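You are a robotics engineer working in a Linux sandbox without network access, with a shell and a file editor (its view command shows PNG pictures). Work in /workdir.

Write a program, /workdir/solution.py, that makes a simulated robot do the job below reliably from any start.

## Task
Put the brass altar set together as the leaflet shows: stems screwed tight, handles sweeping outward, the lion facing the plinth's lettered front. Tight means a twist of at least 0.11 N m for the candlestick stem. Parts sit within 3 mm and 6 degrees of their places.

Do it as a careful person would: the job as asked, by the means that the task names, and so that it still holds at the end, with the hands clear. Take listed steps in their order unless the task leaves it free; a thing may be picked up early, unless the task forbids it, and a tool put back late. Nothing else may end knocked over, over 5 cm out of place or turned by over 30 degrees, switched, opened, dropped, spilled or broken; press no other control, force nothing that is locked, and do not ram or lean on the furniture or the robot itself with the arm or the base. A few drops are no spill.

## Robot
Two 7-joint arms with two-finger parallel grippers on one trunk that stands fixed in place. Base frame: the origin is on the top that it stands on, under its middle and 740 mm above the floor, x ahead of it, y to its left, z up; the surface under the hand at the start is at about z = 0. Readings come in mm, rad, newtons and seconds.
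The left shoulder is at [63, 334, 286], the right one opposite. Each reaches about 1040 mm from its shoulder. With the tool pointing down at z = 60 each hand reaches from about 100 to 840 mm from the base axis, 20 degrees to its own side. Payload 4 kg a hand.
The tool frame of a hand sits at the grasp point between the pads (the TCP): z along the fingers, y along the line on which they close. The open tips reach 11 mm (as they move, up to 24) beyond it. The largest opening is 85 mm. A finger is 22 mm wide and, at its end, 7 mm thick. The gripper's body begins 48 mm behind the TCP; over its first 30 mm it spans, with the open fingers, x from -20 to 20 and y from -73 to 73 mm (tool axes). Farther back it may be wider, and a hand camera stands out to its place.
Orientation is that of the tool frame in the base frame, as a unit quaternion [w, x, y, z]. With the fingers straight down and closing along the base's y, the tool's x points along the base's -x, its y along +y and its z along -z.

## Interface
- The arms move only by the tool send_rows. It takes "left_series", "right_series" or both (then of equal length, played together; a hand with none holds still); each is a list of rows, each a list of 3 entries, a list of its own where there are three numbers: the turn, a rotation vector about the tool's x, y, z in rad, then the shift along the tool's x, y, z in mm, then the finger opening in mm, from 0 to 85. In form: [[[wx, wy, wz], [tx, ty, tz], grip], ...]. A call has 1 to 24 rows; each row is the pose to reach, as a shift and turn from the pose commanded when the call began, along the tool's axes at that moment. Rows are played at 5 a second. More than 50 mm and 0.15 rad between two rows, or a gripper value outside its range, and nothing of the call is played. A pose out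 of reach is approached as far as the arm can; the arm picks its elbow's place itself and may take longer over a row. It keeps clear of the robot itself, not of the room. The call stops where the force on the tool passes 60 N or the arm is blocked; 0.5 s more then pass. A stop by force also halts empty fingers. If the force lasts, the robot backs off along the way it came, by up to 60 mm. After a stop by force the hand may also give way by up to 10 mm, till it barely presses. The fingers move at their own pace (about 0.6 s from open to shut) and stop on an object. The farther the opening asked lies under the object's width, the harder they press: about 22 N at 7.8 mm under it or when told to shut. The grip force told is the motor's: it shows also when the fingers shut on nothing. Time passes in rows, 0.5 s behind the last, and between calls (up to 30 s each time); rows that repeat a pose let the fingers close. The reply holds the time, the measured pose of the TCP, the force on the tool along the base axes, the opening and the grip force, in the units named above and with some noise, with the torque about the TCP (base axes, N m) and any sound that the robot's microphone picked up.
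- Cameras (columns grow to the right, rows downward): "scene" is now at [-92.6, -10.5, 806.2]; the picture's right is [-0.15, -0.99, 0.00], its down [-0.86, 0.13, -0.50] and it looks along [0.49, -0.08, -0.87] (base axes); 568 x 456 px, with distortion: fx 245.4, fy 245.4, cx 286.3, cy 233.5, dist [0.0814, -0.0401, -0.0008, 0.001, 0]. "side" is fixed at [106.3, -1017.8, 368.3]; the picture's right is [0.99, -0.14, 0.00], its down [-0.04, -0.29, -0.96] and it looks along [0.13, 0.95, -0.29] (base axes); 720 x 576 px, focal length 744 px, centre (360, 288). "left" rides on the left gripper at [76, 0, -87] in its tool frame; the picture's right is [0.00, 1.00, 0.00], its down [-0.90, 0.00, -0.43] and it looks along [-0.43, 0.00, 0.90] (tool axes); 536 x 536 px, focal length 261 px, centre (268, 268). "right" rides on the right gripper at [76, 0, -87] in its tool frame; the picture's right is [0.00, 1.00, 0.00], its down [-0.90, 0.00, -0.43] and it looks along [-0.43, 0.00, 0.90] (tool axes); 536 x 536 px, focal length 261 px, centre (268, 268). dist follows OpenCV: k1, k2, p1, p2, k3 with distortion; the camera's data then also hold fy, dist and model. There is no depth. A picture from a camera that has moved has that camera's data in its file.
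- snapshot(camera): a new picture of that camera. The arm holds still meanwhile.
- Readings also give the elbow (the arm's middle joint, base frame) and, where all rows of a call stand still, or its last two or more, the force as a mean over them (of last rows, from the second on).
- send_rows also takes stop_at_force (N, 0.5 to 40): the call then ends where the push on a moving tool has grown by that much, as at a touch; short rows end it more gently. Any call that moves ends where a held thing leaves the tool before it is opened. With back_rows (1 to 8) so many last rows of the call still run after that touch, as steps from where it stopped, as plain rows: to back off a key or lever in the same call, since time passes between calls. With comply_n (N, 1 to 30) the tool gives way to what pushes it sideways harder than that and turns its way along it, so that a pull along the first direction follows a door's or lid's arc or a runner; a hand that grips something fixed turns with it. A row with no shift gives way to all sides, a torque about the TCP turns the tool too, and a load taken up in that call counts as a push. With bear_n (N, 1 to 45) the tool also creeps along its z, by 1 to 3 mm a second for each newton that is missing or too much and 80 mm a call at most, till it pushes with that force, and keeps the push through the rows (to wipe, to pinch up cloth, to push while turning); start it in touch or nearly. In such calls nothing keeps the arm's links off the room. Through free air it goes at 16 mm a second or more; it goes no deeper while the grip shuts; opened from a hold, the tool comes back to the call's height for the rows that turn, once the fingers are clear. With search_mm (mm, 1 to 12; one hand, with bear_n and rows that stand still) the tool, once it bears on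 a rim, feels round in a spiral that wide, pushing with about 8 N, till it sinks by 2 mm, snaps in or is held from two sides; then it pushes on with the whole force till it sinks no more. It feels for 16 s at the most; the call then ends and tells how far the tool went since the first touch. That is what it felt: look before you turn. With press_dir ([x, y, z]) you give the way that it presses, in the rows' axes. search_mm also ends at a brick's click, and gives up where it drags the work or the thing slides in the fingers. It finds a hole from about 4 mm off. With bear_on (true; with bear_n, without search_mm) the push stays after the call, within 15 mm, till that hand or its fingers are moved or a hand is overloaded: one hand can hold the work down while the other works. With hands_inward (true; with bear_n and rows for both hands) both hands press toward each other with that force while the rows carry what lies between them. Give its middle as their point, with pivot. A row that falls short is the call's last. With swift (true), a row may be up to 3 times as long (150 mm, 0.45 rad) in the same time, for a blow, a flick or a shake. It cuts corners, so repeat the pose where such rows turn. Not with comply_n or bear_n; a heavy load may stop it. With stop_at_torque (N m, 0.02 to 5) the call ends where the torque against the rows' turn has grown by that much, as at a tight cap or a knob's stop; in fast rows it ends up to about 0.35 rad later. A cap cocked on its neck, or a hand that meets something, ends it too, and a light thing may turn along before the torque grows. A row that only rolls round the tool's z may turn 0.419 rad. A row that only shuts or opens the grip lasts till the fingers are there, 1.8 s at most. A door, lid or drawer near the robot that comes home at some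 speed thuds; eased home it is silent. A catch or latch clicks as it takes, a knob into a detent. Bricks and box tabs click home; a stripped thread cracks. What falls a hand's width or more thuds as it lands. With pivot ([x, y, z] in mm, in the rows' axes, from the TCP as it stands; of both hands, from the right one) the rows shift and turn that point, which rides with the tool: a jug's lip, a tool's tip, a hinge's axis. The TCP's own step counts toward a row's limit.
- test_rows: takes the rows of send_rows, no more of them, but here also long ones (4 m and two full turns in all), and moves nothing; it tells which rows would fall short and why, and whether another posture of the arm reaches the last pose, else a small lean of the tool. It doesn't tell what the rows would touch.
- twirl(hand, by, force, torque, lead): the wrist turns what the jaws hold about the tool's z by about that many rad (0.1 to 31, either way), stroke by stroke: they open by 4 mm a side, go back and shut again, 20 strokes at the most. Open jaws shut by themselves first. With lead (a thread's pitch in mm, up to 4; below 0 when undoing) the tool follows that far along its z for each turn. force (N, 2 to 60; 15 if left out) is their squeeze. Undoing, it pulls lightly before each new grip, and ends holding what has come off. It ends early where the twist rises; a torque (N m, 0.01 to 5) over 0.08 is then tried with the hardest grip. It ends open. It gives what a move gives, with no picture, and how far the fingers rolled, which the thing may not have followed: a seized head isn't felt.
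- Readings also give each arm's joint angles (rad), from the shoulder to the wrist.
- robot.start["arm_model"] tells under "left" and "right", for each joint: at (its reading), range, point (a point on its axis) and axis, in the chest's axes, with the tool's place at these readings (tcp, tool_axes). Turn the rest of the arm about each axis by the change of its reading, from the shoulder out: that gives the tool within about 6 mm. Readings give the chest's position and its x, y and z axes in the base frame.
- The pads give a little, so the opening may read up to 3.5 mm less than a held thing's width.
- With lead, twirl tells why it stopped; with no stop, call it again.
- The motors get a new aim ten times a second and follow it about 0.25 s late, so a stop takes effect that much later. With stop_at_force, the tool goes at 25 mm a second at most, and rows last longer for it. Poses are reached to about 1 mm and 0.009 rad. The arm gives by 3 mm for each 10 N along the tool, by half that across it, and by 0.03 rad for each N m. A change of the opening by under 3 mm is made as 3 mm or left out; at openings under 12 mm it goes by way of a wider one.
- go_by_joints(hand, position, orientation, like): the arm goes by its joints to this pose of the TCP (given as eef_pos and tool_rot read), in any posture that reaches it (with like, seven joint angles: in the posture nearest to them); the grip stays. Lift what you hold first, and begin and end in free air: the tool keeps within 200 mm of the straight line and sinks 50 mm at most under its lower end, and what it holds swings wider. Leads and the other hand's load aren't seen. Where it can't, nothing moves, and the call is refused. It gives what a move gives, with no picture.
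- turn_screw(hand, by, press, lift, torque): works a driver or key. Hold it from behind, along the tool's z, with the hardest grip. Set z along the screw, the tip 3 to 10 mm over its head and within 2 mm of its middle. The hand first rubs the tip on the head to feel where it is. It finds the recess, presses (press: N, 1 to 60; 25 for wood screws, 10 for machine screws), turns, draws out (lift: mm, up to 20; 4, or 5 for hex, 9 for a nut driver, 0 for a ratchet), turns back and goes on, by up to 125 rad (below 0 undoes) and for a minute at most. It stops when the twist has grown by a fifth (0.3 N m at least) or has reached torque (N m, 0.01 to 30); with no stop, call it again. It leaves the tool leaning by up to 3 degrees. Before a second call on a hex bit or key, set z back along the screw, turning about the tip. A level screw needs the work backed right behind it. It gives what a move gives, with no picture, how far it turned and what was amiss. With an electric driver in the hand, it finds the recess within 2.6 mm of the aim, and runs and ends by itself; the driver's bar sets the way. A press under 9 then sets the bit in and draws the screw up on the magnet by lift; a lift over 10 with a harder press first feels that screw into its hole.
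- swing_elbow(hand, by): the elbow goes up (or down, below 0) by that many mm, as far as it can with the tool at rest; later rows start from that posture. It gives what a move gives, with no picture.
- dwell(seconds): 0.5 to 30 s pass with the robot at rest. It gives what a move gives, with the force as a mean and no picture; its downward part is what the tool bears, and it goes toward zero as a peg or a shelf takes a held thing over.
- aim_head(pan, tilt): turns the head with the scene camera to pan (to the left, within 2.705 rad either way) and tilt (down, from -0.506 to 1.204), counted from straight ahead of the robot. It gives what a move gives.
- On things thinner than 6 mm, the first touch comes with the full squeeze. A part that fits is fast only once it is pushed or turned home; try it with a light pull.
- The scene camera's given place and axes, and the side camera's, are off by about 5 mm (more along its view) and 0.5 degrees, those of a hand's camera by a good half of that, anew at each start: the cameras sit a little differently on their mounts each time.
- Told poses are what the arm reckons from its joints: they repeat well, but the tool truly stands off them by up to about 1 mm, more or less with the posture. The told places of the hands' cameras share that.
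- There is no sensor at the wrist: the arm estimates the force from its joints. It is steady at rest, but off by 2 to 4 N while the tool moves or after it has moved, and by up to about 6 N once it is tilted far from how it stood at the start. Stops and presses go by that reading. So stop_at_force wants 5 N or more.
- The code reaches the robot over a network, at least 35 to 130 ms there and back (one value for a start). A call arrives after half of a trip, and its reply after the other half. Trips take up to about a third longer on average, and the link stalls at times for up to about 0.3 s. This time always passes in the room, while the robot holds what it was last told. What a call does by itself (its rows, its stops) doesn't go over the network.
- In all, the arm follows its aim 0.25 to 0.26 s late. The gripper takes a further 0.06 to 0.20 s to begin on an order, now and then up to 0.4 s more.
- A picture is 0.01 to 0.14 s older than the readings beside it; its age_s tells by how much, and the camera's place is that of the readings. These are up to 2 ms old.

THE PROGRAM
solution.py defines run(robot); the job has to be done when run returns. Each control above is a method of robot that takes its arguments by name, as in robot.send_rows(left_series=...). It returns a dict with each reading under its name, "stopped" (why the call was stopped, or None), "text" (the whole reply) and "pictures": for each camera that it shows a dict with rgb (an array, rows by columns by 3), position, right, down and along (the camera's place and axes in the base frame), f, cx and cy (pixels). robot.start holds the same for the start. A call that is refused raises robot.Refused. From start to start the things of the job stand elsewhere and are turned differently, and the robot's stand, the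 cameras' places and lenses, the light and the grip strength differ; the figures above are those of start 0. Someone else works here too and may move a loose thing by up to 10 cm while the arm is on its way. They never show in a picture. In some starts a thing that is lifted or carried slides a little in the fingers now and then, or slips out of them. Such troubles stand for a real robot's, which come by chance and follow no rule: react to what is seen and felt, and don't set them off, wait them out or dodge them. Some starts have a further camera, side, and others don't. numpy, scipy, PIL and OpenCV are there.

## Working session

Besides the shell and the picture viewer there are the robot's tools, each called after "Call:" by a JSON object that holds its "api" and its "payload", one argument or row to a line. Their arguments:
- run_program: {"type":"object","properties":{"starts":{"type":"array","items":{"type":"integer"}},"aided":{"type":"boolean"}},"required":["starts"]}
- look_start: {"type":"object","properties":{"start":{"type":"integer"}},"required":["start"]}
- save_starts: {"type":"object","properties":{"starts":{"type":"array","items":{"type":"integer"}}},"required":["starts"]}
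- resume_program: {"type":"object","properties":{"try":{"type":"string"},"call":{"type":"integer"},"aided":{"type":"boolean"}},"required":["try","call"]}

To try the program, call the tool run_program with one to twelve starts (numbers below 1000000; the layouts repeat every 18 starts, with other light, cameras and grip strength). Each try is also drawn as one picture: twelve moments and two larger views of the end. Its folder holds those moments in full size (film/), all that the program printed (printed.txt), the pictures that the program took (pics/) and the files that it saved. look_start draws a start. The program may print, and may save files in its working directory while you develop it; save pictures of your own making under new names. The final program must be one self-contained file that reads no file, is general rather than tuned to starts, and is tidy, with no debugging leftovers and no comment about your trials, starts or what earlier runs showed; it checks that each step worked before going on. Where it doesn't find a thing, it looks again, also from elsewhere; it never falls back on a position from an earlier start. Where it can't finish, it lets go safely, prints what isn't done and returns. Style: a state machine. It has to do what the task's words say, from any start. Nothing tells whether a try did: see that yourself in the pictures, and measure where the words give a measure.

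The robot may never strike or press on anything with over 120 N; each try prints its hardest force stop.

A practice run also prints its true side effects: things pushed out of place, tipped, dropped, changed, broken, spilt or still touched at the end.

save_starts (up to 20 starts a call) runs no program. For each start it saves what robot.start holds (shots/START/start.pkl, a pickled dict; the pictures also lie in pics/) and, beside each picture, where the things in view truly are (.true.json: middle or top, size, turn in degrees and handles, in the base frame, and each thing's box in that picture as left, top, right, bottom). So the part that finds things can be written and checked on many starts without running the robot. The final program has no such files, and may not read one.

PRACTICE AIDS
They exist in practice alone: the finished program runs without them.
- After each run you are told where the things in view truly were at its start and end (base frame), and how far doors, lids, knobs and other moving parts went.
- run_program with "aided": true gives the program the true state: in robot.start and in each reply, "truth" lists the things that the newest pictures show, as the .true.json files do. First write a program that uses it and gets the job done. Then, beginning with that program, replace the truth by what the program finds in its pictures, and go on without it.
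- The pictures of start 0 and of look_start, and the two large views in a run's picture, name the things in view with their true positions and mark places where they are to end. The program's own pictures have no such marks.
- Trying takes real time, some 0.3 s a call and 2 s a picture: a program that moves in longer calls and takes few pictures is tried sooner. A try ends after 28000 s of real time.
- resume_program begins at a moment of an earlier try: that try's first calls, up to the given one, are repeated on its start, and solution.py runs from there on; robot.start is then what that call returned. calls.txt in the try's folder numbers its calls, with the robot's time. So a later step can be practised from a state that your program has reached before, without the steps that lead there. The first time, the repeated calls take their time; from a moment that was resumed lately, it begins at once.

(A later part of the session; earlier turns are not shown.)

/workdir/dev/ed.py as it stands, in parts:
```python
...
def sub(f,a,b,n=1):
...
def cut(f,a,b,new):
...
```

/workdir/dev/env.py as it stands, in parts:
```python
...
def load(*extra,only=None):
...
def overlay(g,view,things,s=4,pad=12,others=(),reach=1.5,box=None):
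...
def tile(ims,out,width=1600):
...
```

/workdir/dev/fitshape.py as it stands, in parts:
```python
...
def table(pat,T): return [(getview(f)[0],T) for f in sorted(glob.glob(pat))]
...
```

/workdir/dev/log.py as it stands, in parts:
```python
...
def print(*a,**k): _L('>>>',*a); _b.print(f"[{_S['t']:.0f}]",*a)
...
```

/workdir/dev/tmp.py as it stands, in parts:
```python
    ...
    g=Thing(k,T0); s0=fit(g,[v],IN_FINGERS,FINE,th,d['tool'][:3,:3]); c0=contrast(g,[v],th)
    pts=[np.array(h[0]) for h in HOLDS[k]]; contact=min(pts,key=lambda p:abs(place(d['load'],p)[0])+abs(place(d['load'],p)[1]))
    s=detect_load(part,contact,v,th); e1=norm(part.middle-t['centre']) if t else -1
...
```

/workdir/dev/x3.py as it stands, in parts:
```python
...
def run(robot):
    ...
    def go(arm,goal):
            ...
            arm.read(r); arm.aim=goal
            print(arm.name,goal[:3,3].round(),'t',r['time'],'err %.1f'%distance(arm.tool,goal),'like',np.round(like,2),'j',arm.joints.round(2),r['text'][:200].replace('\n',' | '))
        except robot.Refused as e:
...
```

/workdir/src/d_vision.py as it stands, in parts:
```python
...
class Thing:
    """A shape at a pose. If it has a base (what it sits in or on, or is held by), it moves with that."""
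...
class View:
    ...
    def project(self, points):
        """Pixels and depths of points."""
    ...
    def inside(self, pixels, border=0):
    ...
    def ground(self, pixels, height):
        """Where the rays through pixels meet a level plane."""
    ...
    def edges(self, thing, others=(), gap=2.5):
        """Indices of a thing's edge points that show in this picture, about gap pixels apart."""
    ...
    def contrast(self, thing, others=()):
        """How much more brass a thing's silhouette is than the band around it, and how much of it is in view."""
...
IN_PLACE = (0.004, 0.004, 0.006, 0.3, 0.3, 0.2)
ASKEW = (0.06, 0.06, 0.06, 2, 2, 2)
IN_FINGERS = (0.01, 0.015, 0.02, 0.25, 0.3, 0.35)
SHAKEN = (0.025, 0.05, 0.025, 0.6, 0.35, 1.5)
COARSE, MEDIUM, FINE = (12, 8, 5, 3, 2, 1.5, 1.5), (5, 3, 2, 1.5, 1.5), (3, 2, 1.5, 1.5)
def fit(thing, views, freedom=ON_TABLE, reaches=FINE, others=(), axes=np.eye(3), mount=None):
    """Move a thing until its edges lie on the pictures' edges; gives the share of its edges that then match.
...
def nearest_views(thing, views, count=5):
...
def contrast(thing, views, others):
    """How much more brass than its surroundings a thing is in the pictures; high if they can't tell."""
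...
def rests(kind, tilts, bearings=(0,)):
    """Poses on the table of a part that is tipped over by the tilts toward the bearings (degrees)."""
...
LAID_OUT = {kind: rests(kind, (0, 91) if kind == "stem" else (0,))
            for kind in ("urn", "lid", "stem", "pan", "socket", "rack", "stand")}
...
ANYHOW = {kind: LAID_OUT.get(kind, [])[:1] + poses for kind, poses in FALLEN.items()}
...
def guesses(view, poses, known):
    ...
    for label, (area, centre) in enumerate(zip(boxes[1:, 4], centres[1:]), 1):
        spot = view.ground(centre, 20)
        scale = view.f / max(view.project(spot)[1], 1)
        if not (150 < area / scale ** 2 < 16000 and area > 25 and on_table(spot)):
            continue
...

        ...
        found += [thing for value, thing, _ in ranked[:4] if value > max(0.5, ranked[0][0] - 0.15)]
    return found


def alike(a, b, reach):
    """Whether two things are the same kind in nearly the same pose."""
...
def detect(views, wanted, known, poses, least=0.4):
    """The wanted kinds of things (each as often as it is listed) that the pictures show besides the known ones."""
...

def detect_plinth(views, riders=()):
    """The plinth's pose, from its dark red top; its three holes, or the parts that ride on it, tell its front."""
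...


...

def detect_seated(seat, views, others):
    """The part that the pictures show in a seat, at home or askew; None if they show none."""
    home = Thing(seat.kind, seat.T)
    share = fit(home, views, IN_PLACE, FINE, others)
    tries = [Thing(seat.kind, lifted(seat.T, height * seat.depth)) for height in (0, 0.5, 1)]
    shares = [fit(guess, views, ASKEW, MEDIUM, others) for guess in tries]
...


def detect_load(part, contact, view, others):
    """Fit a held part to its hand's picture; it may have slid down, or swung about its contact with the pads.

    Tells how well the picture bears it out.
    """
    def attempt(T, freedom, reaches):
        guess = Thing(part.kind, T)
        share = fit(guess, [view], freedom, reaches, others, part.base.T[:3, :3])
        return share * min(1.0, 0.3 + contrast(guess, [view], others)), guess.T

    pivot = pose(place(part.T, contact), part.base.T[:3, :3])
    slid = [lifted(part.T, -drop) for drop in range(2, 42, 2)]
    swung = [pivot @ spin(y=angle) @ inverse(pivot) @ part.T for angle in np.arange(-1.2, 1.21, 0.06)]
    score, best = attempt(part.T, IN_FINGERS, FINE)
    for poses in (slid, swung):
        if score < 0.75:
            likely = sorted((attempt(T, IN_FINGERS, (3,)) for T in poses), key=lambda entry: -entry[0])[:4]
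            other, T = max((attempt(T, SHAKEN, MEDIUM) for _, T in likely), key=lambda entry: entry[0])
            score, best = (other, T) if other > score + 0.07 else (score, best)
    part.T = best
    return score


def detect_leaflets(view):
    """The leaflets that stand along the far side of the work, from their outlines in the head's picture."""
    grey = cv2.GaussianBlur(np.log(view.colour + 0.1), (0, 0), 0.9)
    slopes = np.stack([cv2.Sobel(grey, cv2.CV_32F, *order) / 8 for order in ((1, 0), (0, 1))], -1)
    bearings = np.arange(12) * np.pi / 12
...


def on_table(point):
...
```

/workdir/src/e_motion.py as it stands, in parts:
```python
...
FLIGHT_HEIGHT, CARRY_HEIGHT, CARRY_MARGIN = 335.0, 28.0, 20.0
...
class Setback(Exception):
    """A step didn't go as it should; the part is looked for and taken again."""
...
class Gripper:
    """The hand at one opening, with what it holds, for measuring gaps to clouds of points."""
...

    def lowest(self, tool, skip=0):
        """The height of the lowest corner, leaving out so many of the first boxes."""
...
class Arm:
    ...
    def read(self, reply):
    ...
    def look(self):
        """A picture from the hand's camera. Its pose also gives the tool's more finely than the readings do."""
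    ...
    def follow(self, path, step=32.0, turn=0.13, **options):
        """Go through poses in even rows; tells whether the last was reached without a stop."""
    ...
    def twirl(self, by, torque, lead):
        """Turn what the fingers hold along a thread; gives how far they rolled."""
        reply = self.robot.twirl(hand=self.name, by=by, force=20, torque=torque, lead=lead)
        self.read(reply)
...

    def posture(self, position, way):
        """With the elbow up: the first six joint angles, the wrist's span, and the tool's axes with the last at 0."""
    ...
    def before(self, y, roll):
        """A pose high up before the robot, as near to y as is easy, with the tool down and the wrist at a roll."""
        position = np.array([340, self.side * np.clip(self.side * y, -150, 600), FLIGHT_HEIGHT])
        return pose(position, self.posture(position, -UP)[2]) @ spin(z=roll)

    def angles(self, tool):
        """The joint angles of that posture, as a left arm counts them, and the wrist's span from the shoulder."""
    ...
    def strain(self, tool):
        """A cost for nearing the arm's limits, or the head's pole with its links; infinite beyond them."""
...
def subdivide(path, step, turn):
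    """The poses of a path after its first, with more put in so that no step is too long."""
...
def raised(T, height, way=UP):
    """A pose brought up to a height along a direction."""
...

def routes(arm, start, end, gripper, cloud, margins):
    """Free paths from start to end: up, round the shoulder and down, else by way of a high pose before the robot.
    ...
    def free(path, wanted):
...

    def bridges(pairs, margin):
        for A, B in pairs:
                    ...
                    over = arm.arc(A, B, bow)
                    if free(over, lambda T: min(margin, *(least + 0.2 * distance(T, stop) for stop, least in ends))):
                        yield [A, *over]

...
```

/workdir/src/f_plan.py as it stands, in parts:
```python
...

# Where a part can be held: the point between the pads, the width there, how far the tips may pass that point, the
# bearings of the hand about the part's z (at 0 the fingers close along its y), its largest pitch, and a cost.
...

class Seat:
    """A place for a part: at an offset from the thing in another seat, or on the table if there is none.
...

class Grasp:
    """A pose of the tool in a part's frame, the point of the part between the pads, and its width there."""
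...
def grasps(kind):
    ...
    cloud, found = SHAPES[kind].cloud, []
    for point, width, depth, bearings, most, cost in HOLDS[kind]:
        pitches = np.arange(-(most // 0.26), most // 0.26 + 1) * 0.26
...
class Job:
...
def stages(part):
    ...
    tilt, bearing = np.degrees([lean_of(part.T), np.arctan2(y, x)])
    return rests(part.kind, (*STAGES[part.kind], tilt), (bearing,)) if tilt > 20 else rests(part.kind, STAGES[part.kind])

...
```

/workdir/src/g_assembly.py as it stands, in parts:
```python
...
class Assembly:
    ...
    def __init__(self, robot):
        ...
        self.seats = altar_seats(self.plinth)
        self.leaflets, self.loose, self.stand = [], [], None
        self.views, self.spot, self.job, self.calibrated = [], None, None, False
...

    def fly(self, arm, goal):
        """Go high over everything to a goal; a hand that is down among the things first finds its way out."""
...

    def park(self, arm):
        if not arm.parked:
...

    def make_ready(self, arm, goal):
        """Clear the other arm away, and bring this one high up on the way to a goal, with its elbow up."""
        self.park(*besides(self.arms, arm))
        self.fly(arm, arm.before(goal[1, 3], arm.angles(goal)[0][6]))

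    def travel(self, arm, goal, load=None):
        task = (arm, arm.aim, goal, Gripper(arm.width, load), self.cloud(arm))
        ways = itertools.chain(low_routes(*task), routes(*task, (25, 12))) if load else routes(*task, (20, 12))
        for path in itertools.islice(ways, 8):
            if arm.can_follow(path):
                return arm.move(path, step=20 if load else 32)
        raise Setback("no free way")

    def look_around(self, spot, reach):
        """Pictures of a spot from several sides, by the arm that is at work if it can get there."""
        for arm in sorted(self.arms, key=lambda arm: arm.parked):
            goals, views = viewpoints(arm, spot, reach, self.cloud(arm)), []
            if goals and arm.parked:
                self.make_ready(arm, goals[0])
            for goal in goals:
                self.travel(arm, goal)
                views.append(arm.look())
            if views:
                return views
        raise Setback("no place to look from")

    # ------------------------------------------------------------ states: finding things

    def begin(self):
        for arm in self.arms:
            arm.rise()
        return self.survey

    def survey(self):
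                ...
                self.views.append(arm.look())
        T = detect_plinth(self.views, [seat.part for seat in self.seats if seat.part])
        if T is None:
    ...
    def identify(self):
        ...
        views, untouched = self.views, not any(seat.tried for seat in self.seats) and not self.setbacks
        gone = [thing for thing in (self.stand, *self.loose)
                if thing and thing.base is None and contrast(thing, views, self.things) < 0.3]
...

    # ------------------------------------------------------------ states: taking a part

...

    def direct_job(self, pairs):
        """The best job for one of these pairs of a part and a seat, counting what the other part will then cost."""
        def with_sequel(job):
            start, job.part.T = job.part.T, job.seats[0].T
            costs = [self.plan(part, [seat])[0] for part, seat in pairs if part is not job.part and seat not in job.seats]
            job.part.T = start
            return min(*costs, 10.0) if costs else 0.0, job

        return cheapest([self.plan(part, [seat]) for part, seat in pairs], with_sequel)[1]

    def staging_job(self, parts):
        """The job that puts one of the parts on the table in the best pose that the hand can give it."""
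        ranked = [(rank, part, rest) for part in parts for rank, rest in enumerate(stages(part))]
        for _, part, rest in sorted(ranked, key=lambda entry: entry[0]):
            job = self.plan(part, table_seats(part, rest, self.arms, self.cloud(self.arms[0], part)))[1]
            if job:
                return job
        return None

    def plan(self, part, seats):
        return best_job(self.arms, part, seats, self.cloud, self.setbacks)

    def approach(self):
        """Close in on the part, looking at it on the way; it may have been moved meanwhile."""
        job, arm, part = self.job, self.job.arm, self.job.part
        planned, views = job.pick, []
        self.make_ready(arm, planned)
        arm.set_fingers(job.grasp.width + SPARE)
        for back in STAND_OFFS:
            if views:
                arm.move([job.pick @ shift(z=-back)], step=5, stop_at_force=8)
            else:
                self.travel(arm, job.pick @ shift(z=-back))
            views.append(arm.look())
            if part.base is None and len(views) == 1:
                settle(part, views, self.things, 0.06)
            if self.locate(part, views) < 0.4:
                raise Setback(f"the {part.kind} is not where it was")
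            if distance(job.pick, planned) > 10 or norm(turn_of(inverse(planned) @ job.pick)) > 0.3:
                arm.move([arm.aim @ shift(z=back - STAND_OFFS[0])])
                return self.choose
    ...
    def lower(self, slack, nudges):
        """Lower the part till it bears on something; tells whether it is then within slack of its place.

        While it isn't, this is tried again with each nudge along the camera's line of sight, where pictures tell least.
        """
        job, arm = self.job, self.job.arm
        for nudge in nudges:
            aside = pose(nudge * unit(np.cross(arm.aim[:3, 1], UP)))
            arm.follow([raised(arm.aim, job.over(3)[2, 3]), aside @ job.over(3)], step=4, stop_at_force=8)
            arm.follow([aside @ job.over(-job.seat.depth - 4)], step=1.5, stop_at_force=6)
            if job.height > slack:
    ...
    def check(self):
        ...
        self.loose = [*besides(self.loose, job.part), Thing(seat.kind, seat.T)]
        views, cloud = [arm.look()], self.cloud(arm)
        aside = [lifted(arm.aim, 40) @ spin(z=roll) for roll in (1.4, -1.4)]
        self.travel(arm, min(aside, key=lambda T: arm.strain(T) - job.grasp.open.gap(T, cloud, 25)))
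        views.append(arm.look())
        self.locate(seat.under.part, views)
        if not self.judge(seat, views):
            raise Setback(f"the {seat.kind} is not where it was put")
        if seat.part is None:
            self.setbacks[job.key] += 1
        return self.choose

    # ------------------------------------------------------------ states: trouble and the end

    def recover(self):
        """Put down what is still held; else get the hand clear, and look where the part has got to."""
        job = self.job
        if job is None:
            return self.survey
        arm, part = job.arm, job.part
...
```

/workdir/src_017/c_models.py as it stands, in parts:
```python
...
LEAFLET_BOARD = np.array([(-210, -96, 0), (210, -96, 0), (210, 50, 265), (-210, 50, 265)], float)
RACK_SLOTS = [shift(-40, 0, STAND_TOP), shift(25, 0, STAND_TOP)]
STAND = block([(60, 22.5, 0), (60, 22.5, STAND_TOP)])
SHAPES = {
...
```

```bash
cd /workdir && python3 -m dev.looks 018_start25 34 35 -p 90 -b 330 && cp v/a.png v/a1.png && python3 -m dev.looks 018_start26 29 30 31 -p 40 -b 330 && cp v/a.png v/a2.png && python3 -m dev.looks 018_start30 105 106 -p 70 -b 330 && cp v/a.png v/a3.png && python3 -m dev.looks 018_start28 118 119 120 -p 70 -b 330 && python3 -c "
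from dev.env import *; import cv2
tile([cv2.imread('v/%s.png'%n) for n in ('a1','a2','a3','a')],'v/a.png',1700)"; grep -n "#34 \|#35 \|#33 " runs/018_start25/log.txt | cut -c1-170; grep -A3 "#104 " runs/018_start30/log.txt | cut -c1-170;  grep -A8 "#118 " runs/018_start28/log.txt | cut -c1-170
```

```text
52:   #33 locate handle 0.95 moved [ 0.01 -0.2  -0.55] [ 0.1 -0.  -0. ] | true[-0.  -0.3  1.4] yaw -92.0 (-92) tilt 0 (0)
54:   #34 load 0.83 w 12.1 moved [-0.02  0.04  0.1 ] [0.  0.2 0. ] | true[-0.  -0.2  1.5] yaw -92.0 (-92) tilt 0 (0)
57:   #35 load 0.68 w 12.1 moved [  0.41   0.48 -13.69] [ 0.8 -1.3  0.2] | true[  2.  -19.4 -12.7] yaw -89.0 (-90) tilt 17 (2)
58:   #35 locate urn 0.67 moved [0.82 0.34 0.92] [-0.   0.  -0.1] | true[ 0.7 -0.3  0.5] yaw -90.0 (-90) tilt 0 (0)
   #104 locate socket 0.76 moved [0.13 0.13 0.01] [-0. -0.  0.] | true[ 0.6 -0.7  0.5] yaw 80.0 (0) tilt 0 (0)
   #105 locate socket 0.81 moved [ 0.07 -0.15  0.2 ] [-0. -0. -0.] | true[ 0.5 -0.6  0.3] yaw 80.0 (0) tilt 0 (0)
== grasp t=956 call=397 cpu=86
   #106 load 0.05 w 20.4 moved [-0.02 -0.04 -0.03] [ 0.1 -0.   0. ] | true[ 39.    0.1 -25.1] yaw 82.0 (0) tilt 61 (0)
   #118 locate socket 0.77 moved [-0.54  0.86  0.82] [0.3 0.2 0. ] | true[ 0.5 -0.8 -1.3] yaw 22.0 (134) tilt 84 (84)
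== grasp t=1172 call=478 cpu=79
   #119 load 0.86 w 24.5 moved [ 0.07 -0.   -0.08] [-0.2 -0.2 -0.8] | true[-0.  -1.4 -1.8] yaw 23.0 (133) tilt 85 (85)
== carry t=1176 call=481 cpu=79
>>> carry: no free way
== recover t=1176 call=481 cpu=80
== put_back t=1178 call=482 cpu=80
   stop: stopped in row 5 (left hand): the held thing left the tool; the commanded pose is now the measured one False F [ 2.   1.8 -5.8] z 76.0
   #120 load 0.02 w 0.0 moved [-0.  0. -0.] [-0. -0. -0.] | true[-20.8  55.2 -41.9] yaw 62.0 (133) tilt 84 (85)
```

View /workdir/v/a.png

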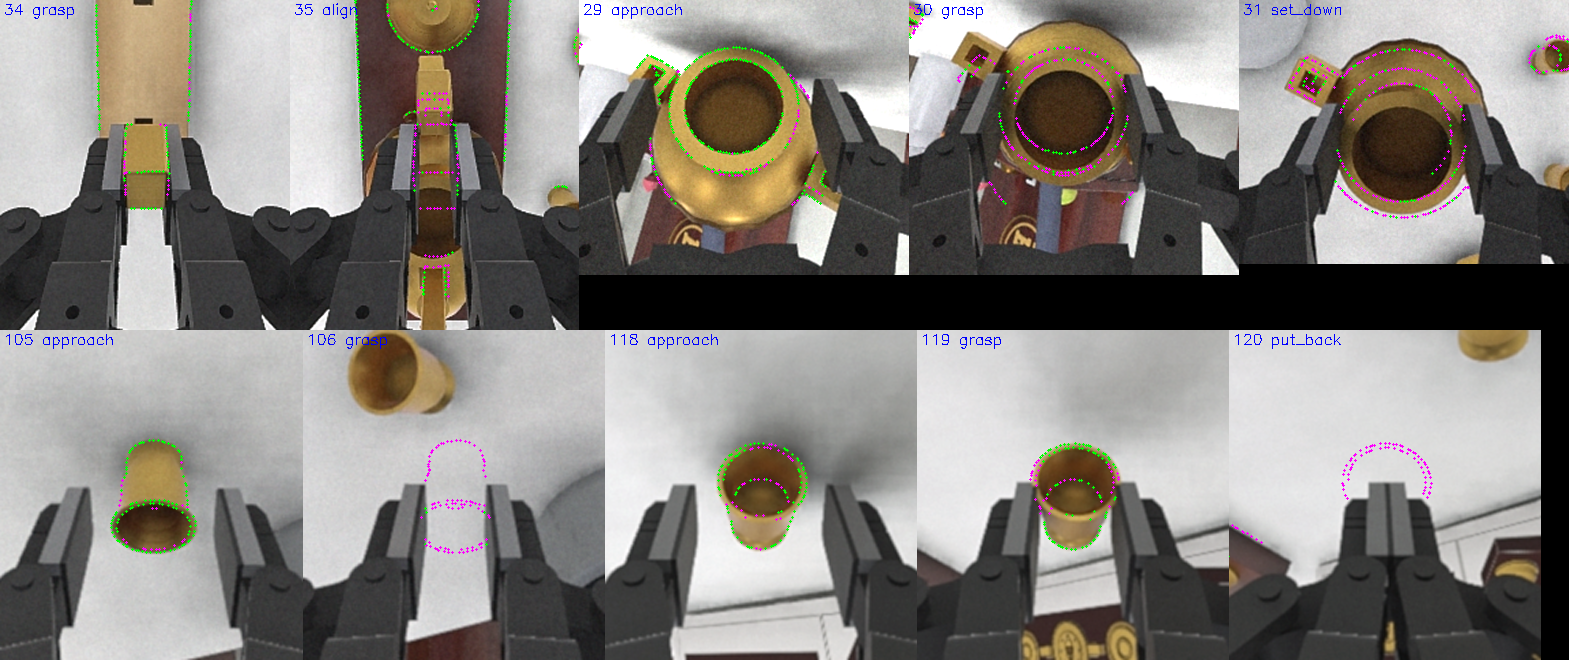

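```bash
cd /workdir && cp -r src src_018 && cat > /tmp/e1.py <<'E'
exec(open('dev/ed.py').read())
import inspect
M='src/c_models.py'; V='src/d_vision.py'; E='src/e_motion.py'; P='src/f_plan.py'; G='src/g_assembly.py'
print(open('dev/ed.py').read())
E
python3 /tmp/e1.py
```

```text
import os; os.chdir('/workdir')
def sub(f,a,b,n=1):
    s=open(f).read(); assert s.count(a)>=1,(f,a); open(f,'w').write(s.replace(a,b,n))
def cut(f,a,b,new):
    s=open(f).read(); i=s.index(a); j=s.index(b,i) if b else len(s); open(f,'w').write(s[:i]+new+s[j:])
```

```bash
cd /workdir && cat > /tmp/e1.py <<'E'
exec(open('dev/ed.py').read())
M='src/c_models.py'; V='src/d_vision.py'; E='src/e_motion.py'; P='src/f_plan.py'; G='src/g_assembly.py'
# ---- models
sub(M,'''RACK_SLOTS = [''','''RING_MARKS = np.vstack([place(leg, [(5.6 * np.cos(a), 5.6 * np.sin(a), PLINTH_TOP) for a in range(6)]) for leg in LEGS])
RACK_SLOTS = [''')
sub(M,'''STAND = block(''','''SLOT_MARKS = np.array([slot[:3, 3] for slot in RACK_SLOTS])
QUARTERS = [spin(z=angle) for angle in np.arange(4) * np.pi / 2]
STAND = block(''')
# ---- vision
sub(V,'''ASKEW = (''','''TURNED = (0.004, 0.004, 0.1, 0.3, 0.3, 0.2)
ASKEW = (''')
sub(V,'''        spot = view.ground(centre, 20)
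        scale = view.f / max(view.project(spot)[1], 1)
        if not (150 < area / scale ** 2 < 16000 and area > 25 and on_table(spot)):''','''        spot = view.ground(centre, 20)
        scale = view.f / max(view.project(spot)[1], 1)
        if not (150 < area / scale ** 2 < 16000 and area > 25 and on_table(spot) and norm(spot - view.T[:3, 3]) < 650):''')
cut(V,'def detect_plinth(','def detect_seated(','''def facing(T, views, marks, shade):
    """Of a pose and its half turn, the one whose marks show more of a shade (an image, given a view)."""
    def amount(T):
        values = [0.0]
        for view in views:
            pixels = view.project(place(T, marks))[0]
            x, y = pixels[view.inside(pixels)].round().astype(int).T
            values += list(shade(view)[y, x][~view.screened[y, x]])
        return np.mean(values)

    return max(T, T @ spin(z=np.pi), key=amount)


def detect_plinth(views, before, riders):
    """The plinth's pose, from its dark red top. Its three brass rings tell its front, unless it is known from before."""
    tried, rated = [], []
    for view in views:
        red = (view.redness > 0.08) & (view.yellow < 0.05) & (view.colour[..., 0] < 0.9) & ~view.screened
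        red = cv2.morphologyEx(red.astype(np.uint8), cv2.MORPH_OPEN, np.ones((2, 2), np.uint8))
        red = cv2.morphologyEx(red, cv2.MORPH_CLOSE, np.ones((9, 9), np.uint8))
        for outline in cv2.findContours(red, cv2.RETR_EXTERNAL, cv2.CHAIN_APPROX_SIMPLE)[0]:
            points = view.ground(outline[:, 0], 0.7 * PLINTH_TOP)[:, :2].astype(np.float32)
            centre, sides, degrees = cv2.minAreaRect(points)
            if not (on_table(centre) and 270 < max(sides) < 345 and 85 < min(sides) < 150):
                continue
            start = pose((*centre, 0), (0, 0, np.radians(degrees) + np.pi / 2 * (sides[1] > sides[0])))
            if before and start[:3, 0] @ before.T[:3, 0] < 0:
                start = start @ spin(z=np.pi)
            plinth = Thing("plinth", start)
            if not any(alike(plinth, other, 8) for other in tried):
                parts = [Thing(part.kind, start @ inverse(before.T) @ part.T, plinth) for part in riders]
                rated.append((fit(plinth, views, reaches=COARSE, others=parts), plinth.T))
                tried += [Thing("plinth", start), plinth]
    share, T = max(rated, key=lambda entry: entry[0], default=(0, None))
    if share < 0.3:
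        return None
    return T if before else facing(T, views, RING_MARKS, lambda view: view.yellow)


def empty_slots(T, things):
    """The poses of the slots in a stand at T that hold none of the things."""
    return [T @ slot for slot in RACK_SLOTS if all(distance(T @ slot, thing.T) > 10 for thing in things)]


def detect_handles(stand, views, others):
    """More handles that stand in the stand's slots. The first that is found settles which way round the stand is."""
    rated = []
    for flip in (0,) if any(other.base is stand for other in others) else (0, np.pi):
        for slot in empty_slots(stand.T @ spin(z=flip), others):
            handles = [Thing("handle", slot @ turn) for turn in QUARTERS]
            shares = [fit(handle, nearest_views(handle, views), IN_PLACE, FINE, others) for handle in handles]
            rated.append((max(shares), flip, handles[np.argmax(shares)]))
    rated = sorted((entry for entry in rated if entry[0] > 0.55), key=lambda entry: -entry[0])
    if rated:
        stand.T = stand.T @ spin(z=rated[0][1])
    return [Thing("handle", handle.T, stand) for _, flip, handle in rated if flip == rated[0][1]]


''')
sub(V,'''    share = fit(home, views, IN_PLACE, FINE, others)
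    tries''','''    share = fit(home, views, TURNED if seat.kind == "lid" else IN_PLACE, FINE + FINE, others)
    tries''')
cut(V,'def detect_load(','def detect_leaflets(','''def detect_load(part, contact, view, others):
    """Fit a held part to its hand's picture; it may have slid down, or swung about its contact with the pads.

    The farther it is to have moved, the plainer that must show. Tells how well the picture bears it out.
    """
    def attempt(T, freedom, reaches):
        guess = Thing(part.kind, T)
        score = fit(guess, [view], freedom, reaches, others, part.base.T[:3, :3])
        score *= min(1.0, 0.3 + contrast(guess, [view], others))
        return score - min(0.2, 0.02 * norm(place(guess.T, corners) - place(part.T, corners)).max()), score, guess.T

    def best(attempts, count=1):
        return sorted(attempts, key=lambda entry: -entry[0])[:count]

    corners, pivot = [part.shape.low, part.shape.high], pose(place(part.T, contact), part.base.T[:3, :3])
    slid = [lifted(part.T, -drop) for drop in range(2, 42, 2)]
    swung = [pivot @ spin(y=angle) @ inverse(pivot) @ part.T for angle in np.arange(-1.2, 1.21, 0.06)]
    attempts = [attempt(part.T, IN_FINGERS, FINE)]
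    for poses in (slid, swung):
        if best(attempts)[0][1] < 0.72:
            likely = best((attempt(T, IN_FINGERS, (3,)) for T in poses), 4)
            attempts += [attempt(T, SHAKEN, MEDIUM) for *_, T in likely]
    _, score, part.T = best(attempts)[0]
    return score


''')
# ---- motion
sub(E,'''    def lowest(self, tool, skip=0):''','''    def clearance(self, tool, cloud):
        """The smallest gap to the points or the table."""
        return min(self.gap(tool, cloud), self.lowest(tool))

    def lowest(self, tool, skip=0):''')
sub(E,'by=by, force=20,','by=by, force=8,')
sub(E,'''    def posture(self, position, way):''','''    def take_first(self, paths, step=32.0):
        """Follow the first of the paths that the controller accepts; tells whether the arm got to its end."""
        path = next(filter(self.can_follow, itertools.islice(paths, 8)), None)
        if path is None:
            return False
        if not self.follow(path, step) and self.stopped:
            raise Setback(f"the {self.name} hand was stopped: {self.stopped}")
        return not self.short

    def posture(self, position, way):''')
sub(E,'''        return pose(position, self.posture(position, -UP)[2]) @ spin(z=roll)

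    def angles''','''        return pose(position, self.posture(position, -UP)[2]) @ spin(z=np.clip(roll, -2.8, 2.8))

    def angles''')
cut(E,'def routes(','    def bridges(','''def ascents(T, height, gripper, cloud):
    """Free straight paths from a pose up to a height; the later ones right the tool as it rises."""
    least = min(8.0, gripper.clearance(T, cloud) - 0.5)
    for share, way in itertools.product((0, 0.5, 1), (unit(UP - T[:3, 2]), UP, -T[:3, 2])):
        righted = pose(turn=share * swing(T[:3, 2], -UP)) @ T
        path = subdivide([T, pose(raised(T, height, way)[:3, 3], righted[:3, :3])], 20, 0.1)
        if all(gripper.clearance(step, cloud) >= least for step in path):
            yield path


def routes(arm, start, end, gripper, cloud, margins):
    """Free paths from start to end: up, round the shoulder and down, else by way of a high pose before the robot.

    Those that keep the first of the margins come first, and of them the lowest.
    """
    def gap(T):
        return gripper.clearance(T, cloud)

    def within_reach(path):
        return all(np.isfinite(arm.strain(T)) for T in path)

    @functools.cache
    def top(index, height):
        return next(filter(within_reach, ascents((start, end)[index], height, gripper, cloud)), [None])[-1]

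''')
sub(E,'''                    if free(over, lambda T: min(margin, *(least + 0.2 * distance(T, stop) for stop, least in ends))):
''','''                    wanted = (min(margin, *(least + 0.2 * distance(T, stop) for stop, least in ends)) for T in over)
                    if within_reach(over) and all(gap(T) >= least for T, least in zip(over, wanted)):
''')
# ---- plan
cut(P,'# Where a part can be held','class Seat:','''# Where a part can be held: a frame between the pads, the width there, how far the tips may pass it, the bearings of
# the hand about its z (at 0 the fingers close along its y), the least and most pitch from over its z, and a cost.
HOLDS = {
    "urn": [(shift(z=100.5), 52, 17, ALL_ROUND, (0, 1.6), 0)],
    "handle": [(shift(2, 0, 34), 12, 27, (0, np.pi), (0, 1.6), 0),
               (pose((-0.95, 0, 29.3), (0, 0.18, 0)), 15, 6, ACROSS, (0.5, 1.1), 0),
               (shift(-1.5, 0, 21), 16.5, 6, ACROSS, (1.2, 1.9), 1)],
    "lid": [(shift(0, -1.5, 52), 18.7, 24, ACROSS, (0, 1.6), 0), (shift(z=7.6), 53, 8, ALL_ROUND, (0, 1.6), 2)],
    "stem": [(shift(z=75), 21.8, 11, (0,), (0, 0), 0), (shift(z=37), 27, 9, (0,), (0, 2.7), 0)],
    "pan": [(shift(z=8.5), 54, 6.5, (0,), (0, 1.3), 0), (shift(z=6), 54, 6, (0,), (0, 3.2), 1)],
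    "socket": [(shift(z=25), 26.8, 12, (0,), (0, 3.2), 0)],
}

# Shallower ways to hold it: how far the tips pass the frame, how far it lies off the pads' middle, and a cost.
BITES = [(3, 0, 0.8), (5, 6.5, 1.2), (5, -6.5, 1.2), (3, 7.5, 2), (3, -7.5, 2), (2.4, 8.4, 2.3), (2.4, -8.4, 2.3)]

# The tilts (degrees) at which a part is set down for a better grasp, best first; from the middling ones it rights itself.
STAGES = {"urn": (0, 90), "handle": (), "lid": (0, 25), "stem": (0,), "pan": (0, 50, 65, 78), "socket": (0, 86)}


''')
sub(P,'''class Grasp:''','''def slot_seats(stand, parts):
    """The seats that the stand offers to a handle: its empty slots, facing any of four ways."""
    holder = Seat("stand")
    holder.part = stand
    return [Seat("handle", holder, inverse(stand.T) @ slot @ turn, TENON_LENGTH)
            for slot in empty_slots(stand.T, parts) for turn in QUARTERS]


class Grasp:''')
cut(P,'    for point, width, depth, bearings, most, cost in HOLDS','    return found\n\n\ndef cheapest','''    for frame, width, depth, bearings, (least, most), cost in HOLDS[kind]:
        pitches = [pitch for pitch in np.arange(-12, 13) * 0.26 if least <= abs(pitch) <= most]
        bites = [(depth, 0, 0), (0.6 * depth, 0, 0.3), *BITES]
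        for bearing, pitch, (past, aside, surcharge) in itertools.product(bearings, pitches, bites):
            T = frame @ spin(z=bearing) @ TOOL_DOWN @ spin(y=pitch) @ shift(aside, 0, past - tip_reach(width))
            if gripper(width + 1.5).gap(T, cloud, 1) > 0.2 and gripper(width + SPARE).gap(T, cloud, 4) > 3:
                found.append(Grasp(T, frame[:3, 3], width, cost + surcharge))
''')
sub(P,'''    return rests(part.kind, (*STAGES[part.kind], tilt), (bearing,)) if tilt > 20 else rests(part.kind, STAGES[part.kind])''',
'''    if tilt > 20:
        return rests(part.kind, (*STAGES[part.kind], tilt), (bearing,))
    return rests(part.kind, STAGES[part.kind] or (55, 0))''')
# ---- assembly
cut(G,'    def fly(self, arm, goal):','    def park(','''    def fly(self, arm, goal, load=None):
        """Go high over everything to a goal; a hand that is down among the things first finds its way out."""
        if arm.aim[2, 3] < 240:
            hand, cloud = Gripper(arm.width, load), self.cloud(arm)
            hub = arm.before(arm.aim[1, 3], arm.angles(arm.aim)[0][6])
            if not arm.take_first(routes(arm, arm.aim, hub, hand, cloud, (20, 12))):
                arm.take_first(reversed(list(ascents(arm.aim, FLIGHT_HEIGHT, hand, cloud))))
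        arm.fly(goal)

''')
sub(G,'def make_ready(self, arm, goal):','def make_ready(self, arm, goal, load=None):')
sub(G,'self.fly(arm, arm.before(goal[1, 3], arm.angles(goal)[0][6]))','self.fly(arm, arm.before(goal[1, 3], arm.angles(goal)[0][6]), load)')
cut(G,'    def travel(','    # ------------------------------------------------------------ states: finding','''    def travel(self, arm, goal, load=None):
        """Go to a goal on a free path; if the arm can't follow any from its posture, from a fresh one high up."""
        def ways():
            task = (arm, arm.aim, goal, Gripper(arm.width, load), self.cloud(arm))
            return itertools.chain(low_routes(*task), routes(*task, (25, 12))) if load else routes(*task, (20, 12))

        step = 20 if load else 32
        if not arm.take_first(ways(), step):
            self.make_ready(arm, goal, load)
            if not arm.take_first(ways(), step):
                raise Setback("no free way")

    def look_around(self, spot, reach):
        """Pictures of a spot from several sides, by the arm that is at work if it can get there."""
        for arm in sorted(self.arms, key=lambda arm: arm.parked):
            goals, views = viewpoints(arm, spot, reach, self.cloud(arm)), []
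            if goals and arm.parked:
                self.make_ready(arm, goals[0])
            for goal in goals:
                with contextlib.suppress(Setback):
                    self.travel(arm, goal)
                    views.append(arm.look())
            if views:
                return views
        raise Setback("no place to look from")

''')
sub(G,'T = detect_plinth(self.views, [seat.part','T = detect_plinth(self.views, self.plinth.part, [seat.part')
cut(G,'        gone = [thing for thing','    # ------------------------------------------------------------ states: taking a part','''        gone = [thing for thing in (self.stand, *self.loose) if thing and contrast(thing, views, self.things) < 0.3]
        self.loose = [part for part in self.loose if part not in gone and part.base not in gone]
        if self.stand in gone:
            self.stand = None
        wanted = self.missing * untouched + ["rack", "stand"] * (self.stand is None)
        for thing in detect(views, wanted, self.things, LAID_OUT):
            if thing.kind in self.missing:
                self.loose.append(thing)
            elif self.stand is None:
                self.stand = Thing("stand", facing(thing.T, views, SLOT_MARKS, lambda view: -view.colour[..., 0]))
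        if self.stand and "handle" in self.missing:
            self.loose += detect_handles(self.stand, views, self.things)[:self.missing.count("handle")]
        self.loose += detect(views, self.missing, [*self.things, *self.phantoms], ANYHOW)
        return self.choose

''')
sub(G,'self.leaflets, self.loose, self.stand = [], [], None','self.leaflets, self.loose, self.phantoms, self.stand = [], [], [], None')
cut(G,'    def direct_job(','    def plan(self','''    def direct_job(self, pairs):
        """The best job for one of these pairs of a part and a seat, counting what the other part will then cost."""
        def with_sequel(job):
            moves = [(part, [seat]) for part, seat in pairs if part is not job.part and seat not in job.seats]
            return self.cost_after(job.part, job.seats[0], moves), job

        return cheapest([self.plan(part, [seat]) for part, seat in pairs], with_sequel)[1]

    def staging_job(self, parts):
        """The job that gives one of the parts the best pose that it can, else a place from which that can be done."""
        options = {part: self.stagings(part) for part in parts}
        for rank, part in itertools.product(range(max(map(len, options.values()))), parts):
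            for seats in options[part][rank:rank + 1]:
                if seats is options[part][-1]:
                    for seat in seats:
                        seat.cost += self.cost_after(part, seat, [(part, better) for better in options[part][:-1]])
                job = self.plan(part, seats)[1]
                if job:
                    return job
        return None

    def stagings(self, part):
        """Lists of places where a part can wait for a better grasp, the best list first."""
        cloud = self.cloud(self.arms[0], part)
        slots = [slot_seats(self.stand, self.loose)] if part.kind == "handle" and self.stand else []
        return slots + [table_seats(part, rest, self.arms, cloud) for rest in stages(part)]

    def cost_after(self, part, seat, moves):
        """What the cheapest of the moves (each a part and seats) would cost once a part is in a seat."""
        start, part.T = part.T, seat.T
        costs = [self.plan(*move)[0] for move in moves]
        part.T = start
        return min(*costs, 15.0) if costs else 0.0

''')
sub(G,'''            if self.locate(part, views) < 0.4:
''','''            if self.locate(part, views) < 0.4:
                if contrast(part, views, self.things) > 0.3 and self.setbacks[job.key]:
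                    self.phantoms.append(part)
''')
sub(G,'''        """Lower the part till it bears on something; tells whether it is then within slack of its place.

        While it isn't, this is tried again with each nudge along the camera's line of sight, where pictures tell least.
        """
        job, arm = self.job, self.job.arm
''','''        """Lower the part till it bears on something; tells whether it is then within slack of its place.

        While it isn't, this is tried again with each nudge along the camera's line of sight, where pictures tell least.
        A loose fit is not pressed home, as that would shake the parts that are already in.
        """
        job, arm = self.job, self.job.arm
        past = -0.4 if job.seat.under and not job.seat.threaded else 4
''')
sub(G,'job.over(-job.seat.depth - 4)','job.over(-job.seat.depth - past)')
cut(G,'        views, cloud = [arm.look()], self.cloud(arm)','    # ------------------------------------------------------------ states: trouble','''        views, cloud = [arm.look()], self.cloud(arm)
        aside = min((lifted(arm.aim, 40) @ spin(z=roll) for roll in (1.4, -1.4)),
                    key=lambda T: arm.strain(T) - job.grasp.open.gap(T, cloud, 25))
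        if np.isfinite(arm.strain(aside)) and job.grasp.open.gap(aside, cloud) > 10:
            self.travel(arm, aside)
            views.append(arm.look())
        else:
            views += self.look_at(seat)
        self.locate(seat.under.part, views)
        if not self.judge(seat, views):
            raise Setback(f"the {seat.kind} is not where it was put")
        if seat not in self.seats and seat.part:
            self.loose.append(seat.part)
        if seat not in self.seats or seat.part is None:
            self.setbacks[job.key] += 1
        return self.choose

''')
E
python3 /tmp/e1.py && bash dev/build.sh && sed -i 's/np.array(h\[0\]) for h/h[0][:3,3] for h/' dev/tmp.py && cp dev/tmp.py dev/t_loadfit.py && python3 -m dev.t_loadfit | awk '{ if ($0 ~ /moved ([1-9]|0.[5-9])/ || NF<9) print }'
```

```text
1896 solution.py
6:15 19 align urn w 50.0 prior err 5.2 share 0.32 c 0.92 -> 0.83 moved 3.6 0deg err 1.6 tilt 0 0
6:15 27 align handle w 12.0 prior err 2.5 share 0.13 c 0.97 -> 0.83 moved 1.3 2deg err 1.4 tilt 1 2
6:15 47 align lid w 16.8 prior err 2.2 share 0.71 c 0.71 -> 0.76 moved 1.7 1deg err 3.3 tilt 0 1
6:15 48 align lid w 16.8 prior err 1.7 share 0.70 c 0.64 -> 0.76 moved 1.9 0deg err 3.5 tilt 1 0
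6:9 26 grasp handle w 12.1 prior err 1.9 share 0.61 c 0.70 -> 0.82 moved 1.4 2deg err 2.7 tilt 0 2
6:9 36 align handle w 12.1 prior err 1.7 share 0.49 c 0.85 -> 0.81 moved 1.4 1deg err 0.7 tilt 1 0
6:9 76 grasp stem w 21.1 prior err 1.2 share 0.70 c 0.91 -> 0.77 moved 1.6 0deg err 2.7 tilt 0 0
8:21 35 align handle w 11.9 prior err 2.2 share 0.69 c 0.70 -> 0.73 moved 0.9 1deg err 3.0 tilt 1 1
8:22 54 grasp lid w 16.7 prior err 1.1 share 0.68 c 0.97 -> 0.72 moved 1.8 0deg err 2.6 tilt 0 0
8:25 35 align handle w 12.1 prior err 32.8 share 0.28 c 0.70 -> 0.71 moved 37.1 66deg err 38.1 tilt 17 66
8:25 37 align handle w 12.1 prior err 23.6 share 0.62 c 0.70 -> 0.66 moved 1.8 2deg err 24.3 tilt 18 2
8:25 38 align handle w 12.1 prior err 23.5 share 0.68 c 0.70 -> 0.73 moved 1.7 2deg err 24.1 tilt 18 2
8:26 30 grasp urn w 50.0 prior err 24.1 share 0.35 c 0.03 -> 0.57 moved 43.3 25deg err 2.8 tilt 76 84
8:26 31 set_d urn w 50.0 prior err 10.5 share 0.32 c 0.42 -> 0.44 moved 5.1 2deg err 7.3 tilt 19 2
8:26 76 grasp lid w 16.6 prior err 1.6 share 0.58 c 0.96 -> 0.74 moved 2.2 0deg err 3.3 tilt 0 0
8:26 77 align lid w 16.6 prior err 3.0 share 0.68 c 0.96 -> 0.73 moved 1.2 1deg err 3.6 tilt 1 1
8:26 207 grasp handle w 16.6 prior err 18.4 share 0.20 c 0.32 -> 0.18 moved 1.3 1deg err 17.7 tilt 94 88
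8:26 254 grasp handle w 16.6 prior err 3.3 share 0.68 c 0.96 -> 0.77 moved 1.0 2deg err 2.9 tilt 90 91
8:28 96 align pan w 53.3 prior err 2.5 share 0.69 c 0.88 -> 0.73 moved 0.9 0deg err 2.6 tilt 0 0
8:30 92 inser pan w 51.9 prior err 5.1 share 0.22 c 0.68 -> 0.86 moved 4.7 1deg err 0.8 tilt 1 1
8:30 114 set_d socket w 22.4 prior err 4.0 share 0.31 c 0.92 -> 0.77 moved 2.3 1deg err 1.9 tilt 2 1
8:34 27 align handle w 12.1 prior err 19.3 share 0.84 c 0.08 -> 0.53 moved 25.6 44deg err 21.8 tilt 2 44
8:34 28 align handle w 12.1 prior err 23.1 share 0.51 c 0.23 -> 0.48 moved 17.8 31deg err 20.7 tilt 33 31
8:34 29 align handle w 12.1 prior err 19.9 share 0.67 c 0.07 -> 0.63 moved 20.2 35deg err 21.8 tilt 3 34
8:34 30 align handle w 12.1 prior err 21.9 share 0.51 c 0.34 -> 0.63 moved 22.1 38deg err 18.9 tilt 37 38
8:34 31 align handle w 12.1 prior err 19.3 share 0.85 c 0.07 -> 0.65 moved 23.4 41deg err 21.9 tilt 1 40
8:34 32 align handle w 12.1 prior err 21.9 share 0.51 c 0.36 -> 0.56 moved 18.8 33deg err 20.0 tilt 37 33
8:34 33 put_b handle w 12.1 prior err 19.6 share 0.58 c 0.08 -> 0.63 moved 26.7 44deg err 21.0 tilt 1 44
8:34 34 set_d handle w 12.1 prior err 21.3 share 0.41 c 0.49 -> 0.71 moved 29.3 51deg err 17.7 tilt 1 7
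urn 340 [0.73 0.78 0.82 0.84]
handle 158 [0.5  0.61 0.7  0.77]
lid 28 [0.67 0.68 0.7  0.73]
stem 102 [0.72 0.73 0.78 0.82]
pan 65 [0.7  0.72 0.78 0.82]
socket 72 [0.58 0.65 0.71 0.77]
```

```bash
cd /workdir && cat > dev/tmp.py <<'E'
from dev.looks import *
D=pickle.load(open('v/loads_018.pkl','rb'))
run,n,d,t=[e for e in D if e[0]=='018_start25' and e[1]==35][0]
v,th,part=mk(d); T0=part.T; R=d['tool'][:3,:3]
pivot=pose(place(T0,(2,0,34)),R); res=[]
def att(T,fr,re):
    g=Thing('handle',T); s=fit(g,[v],fr,re,th,R); n=len(v.edges(g,th)); return s*min(1,0.3+contrast(g,[v],th)),g,n
t0=time.time()
for drop in range(0,40,3):
    for a in np.arange(-0.6,0.61,0.06):
        res.append(att(pivot@spin(y=a)@inverse(pivot)@lifted(T0,-drop),IN_FINGERS,(3,)))
res.sort(key=lambda e:-e[0]); print(time.time()-t0)
out=sorted((att(g.T,SHAKEN,MEDIUM) for s,g,n in res[:20]),key=lambda e:-e[0])
for s,g,n in out[:10]: print('%.2f'%s,n,'err %.1f'%norm(g.middle-t['centre']),'tilt %.0f'%np.degrees(lean_of(g.T)),place(inverse(g.T),pivot[:3,3]).round())
tile([overlay(g_,v,[g],s=3,pad=30,others=th) for g_ in [globals()] for s,g,n in out[:5]],'v/a.png')
E
python3 -m dev.tmp
```

```text
2.467700481414795
0.75 50 err 23.5 tilt 3 [ 2.  1. 49.]
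0.69 59 err 29.9 tilt 17 [ 2. -1. 62.]
0.68 65 err 27.5 tilt 13 [ 3.  0. 58.]
0.67 72 err 31.1 tilt 18 [ 2. -1. 64.]
0.67 70 err 30.4 tilt 14 [ 2. -0. 67.]
0.67 60 err 33.3 tilt 13 [ 3. -0. 73.]
0.63 71 err 37.1 tilt 25 [ 1. -0. 67.]
0.63 76 err 33.7 tilt 15 [ 2.  0. 34.]
0.63 72 err 48.0 tilt 35 [ 2. -0. 73.]
0.63 69 err 32.6 tilt 18 [ 2. -0. 67.]
```

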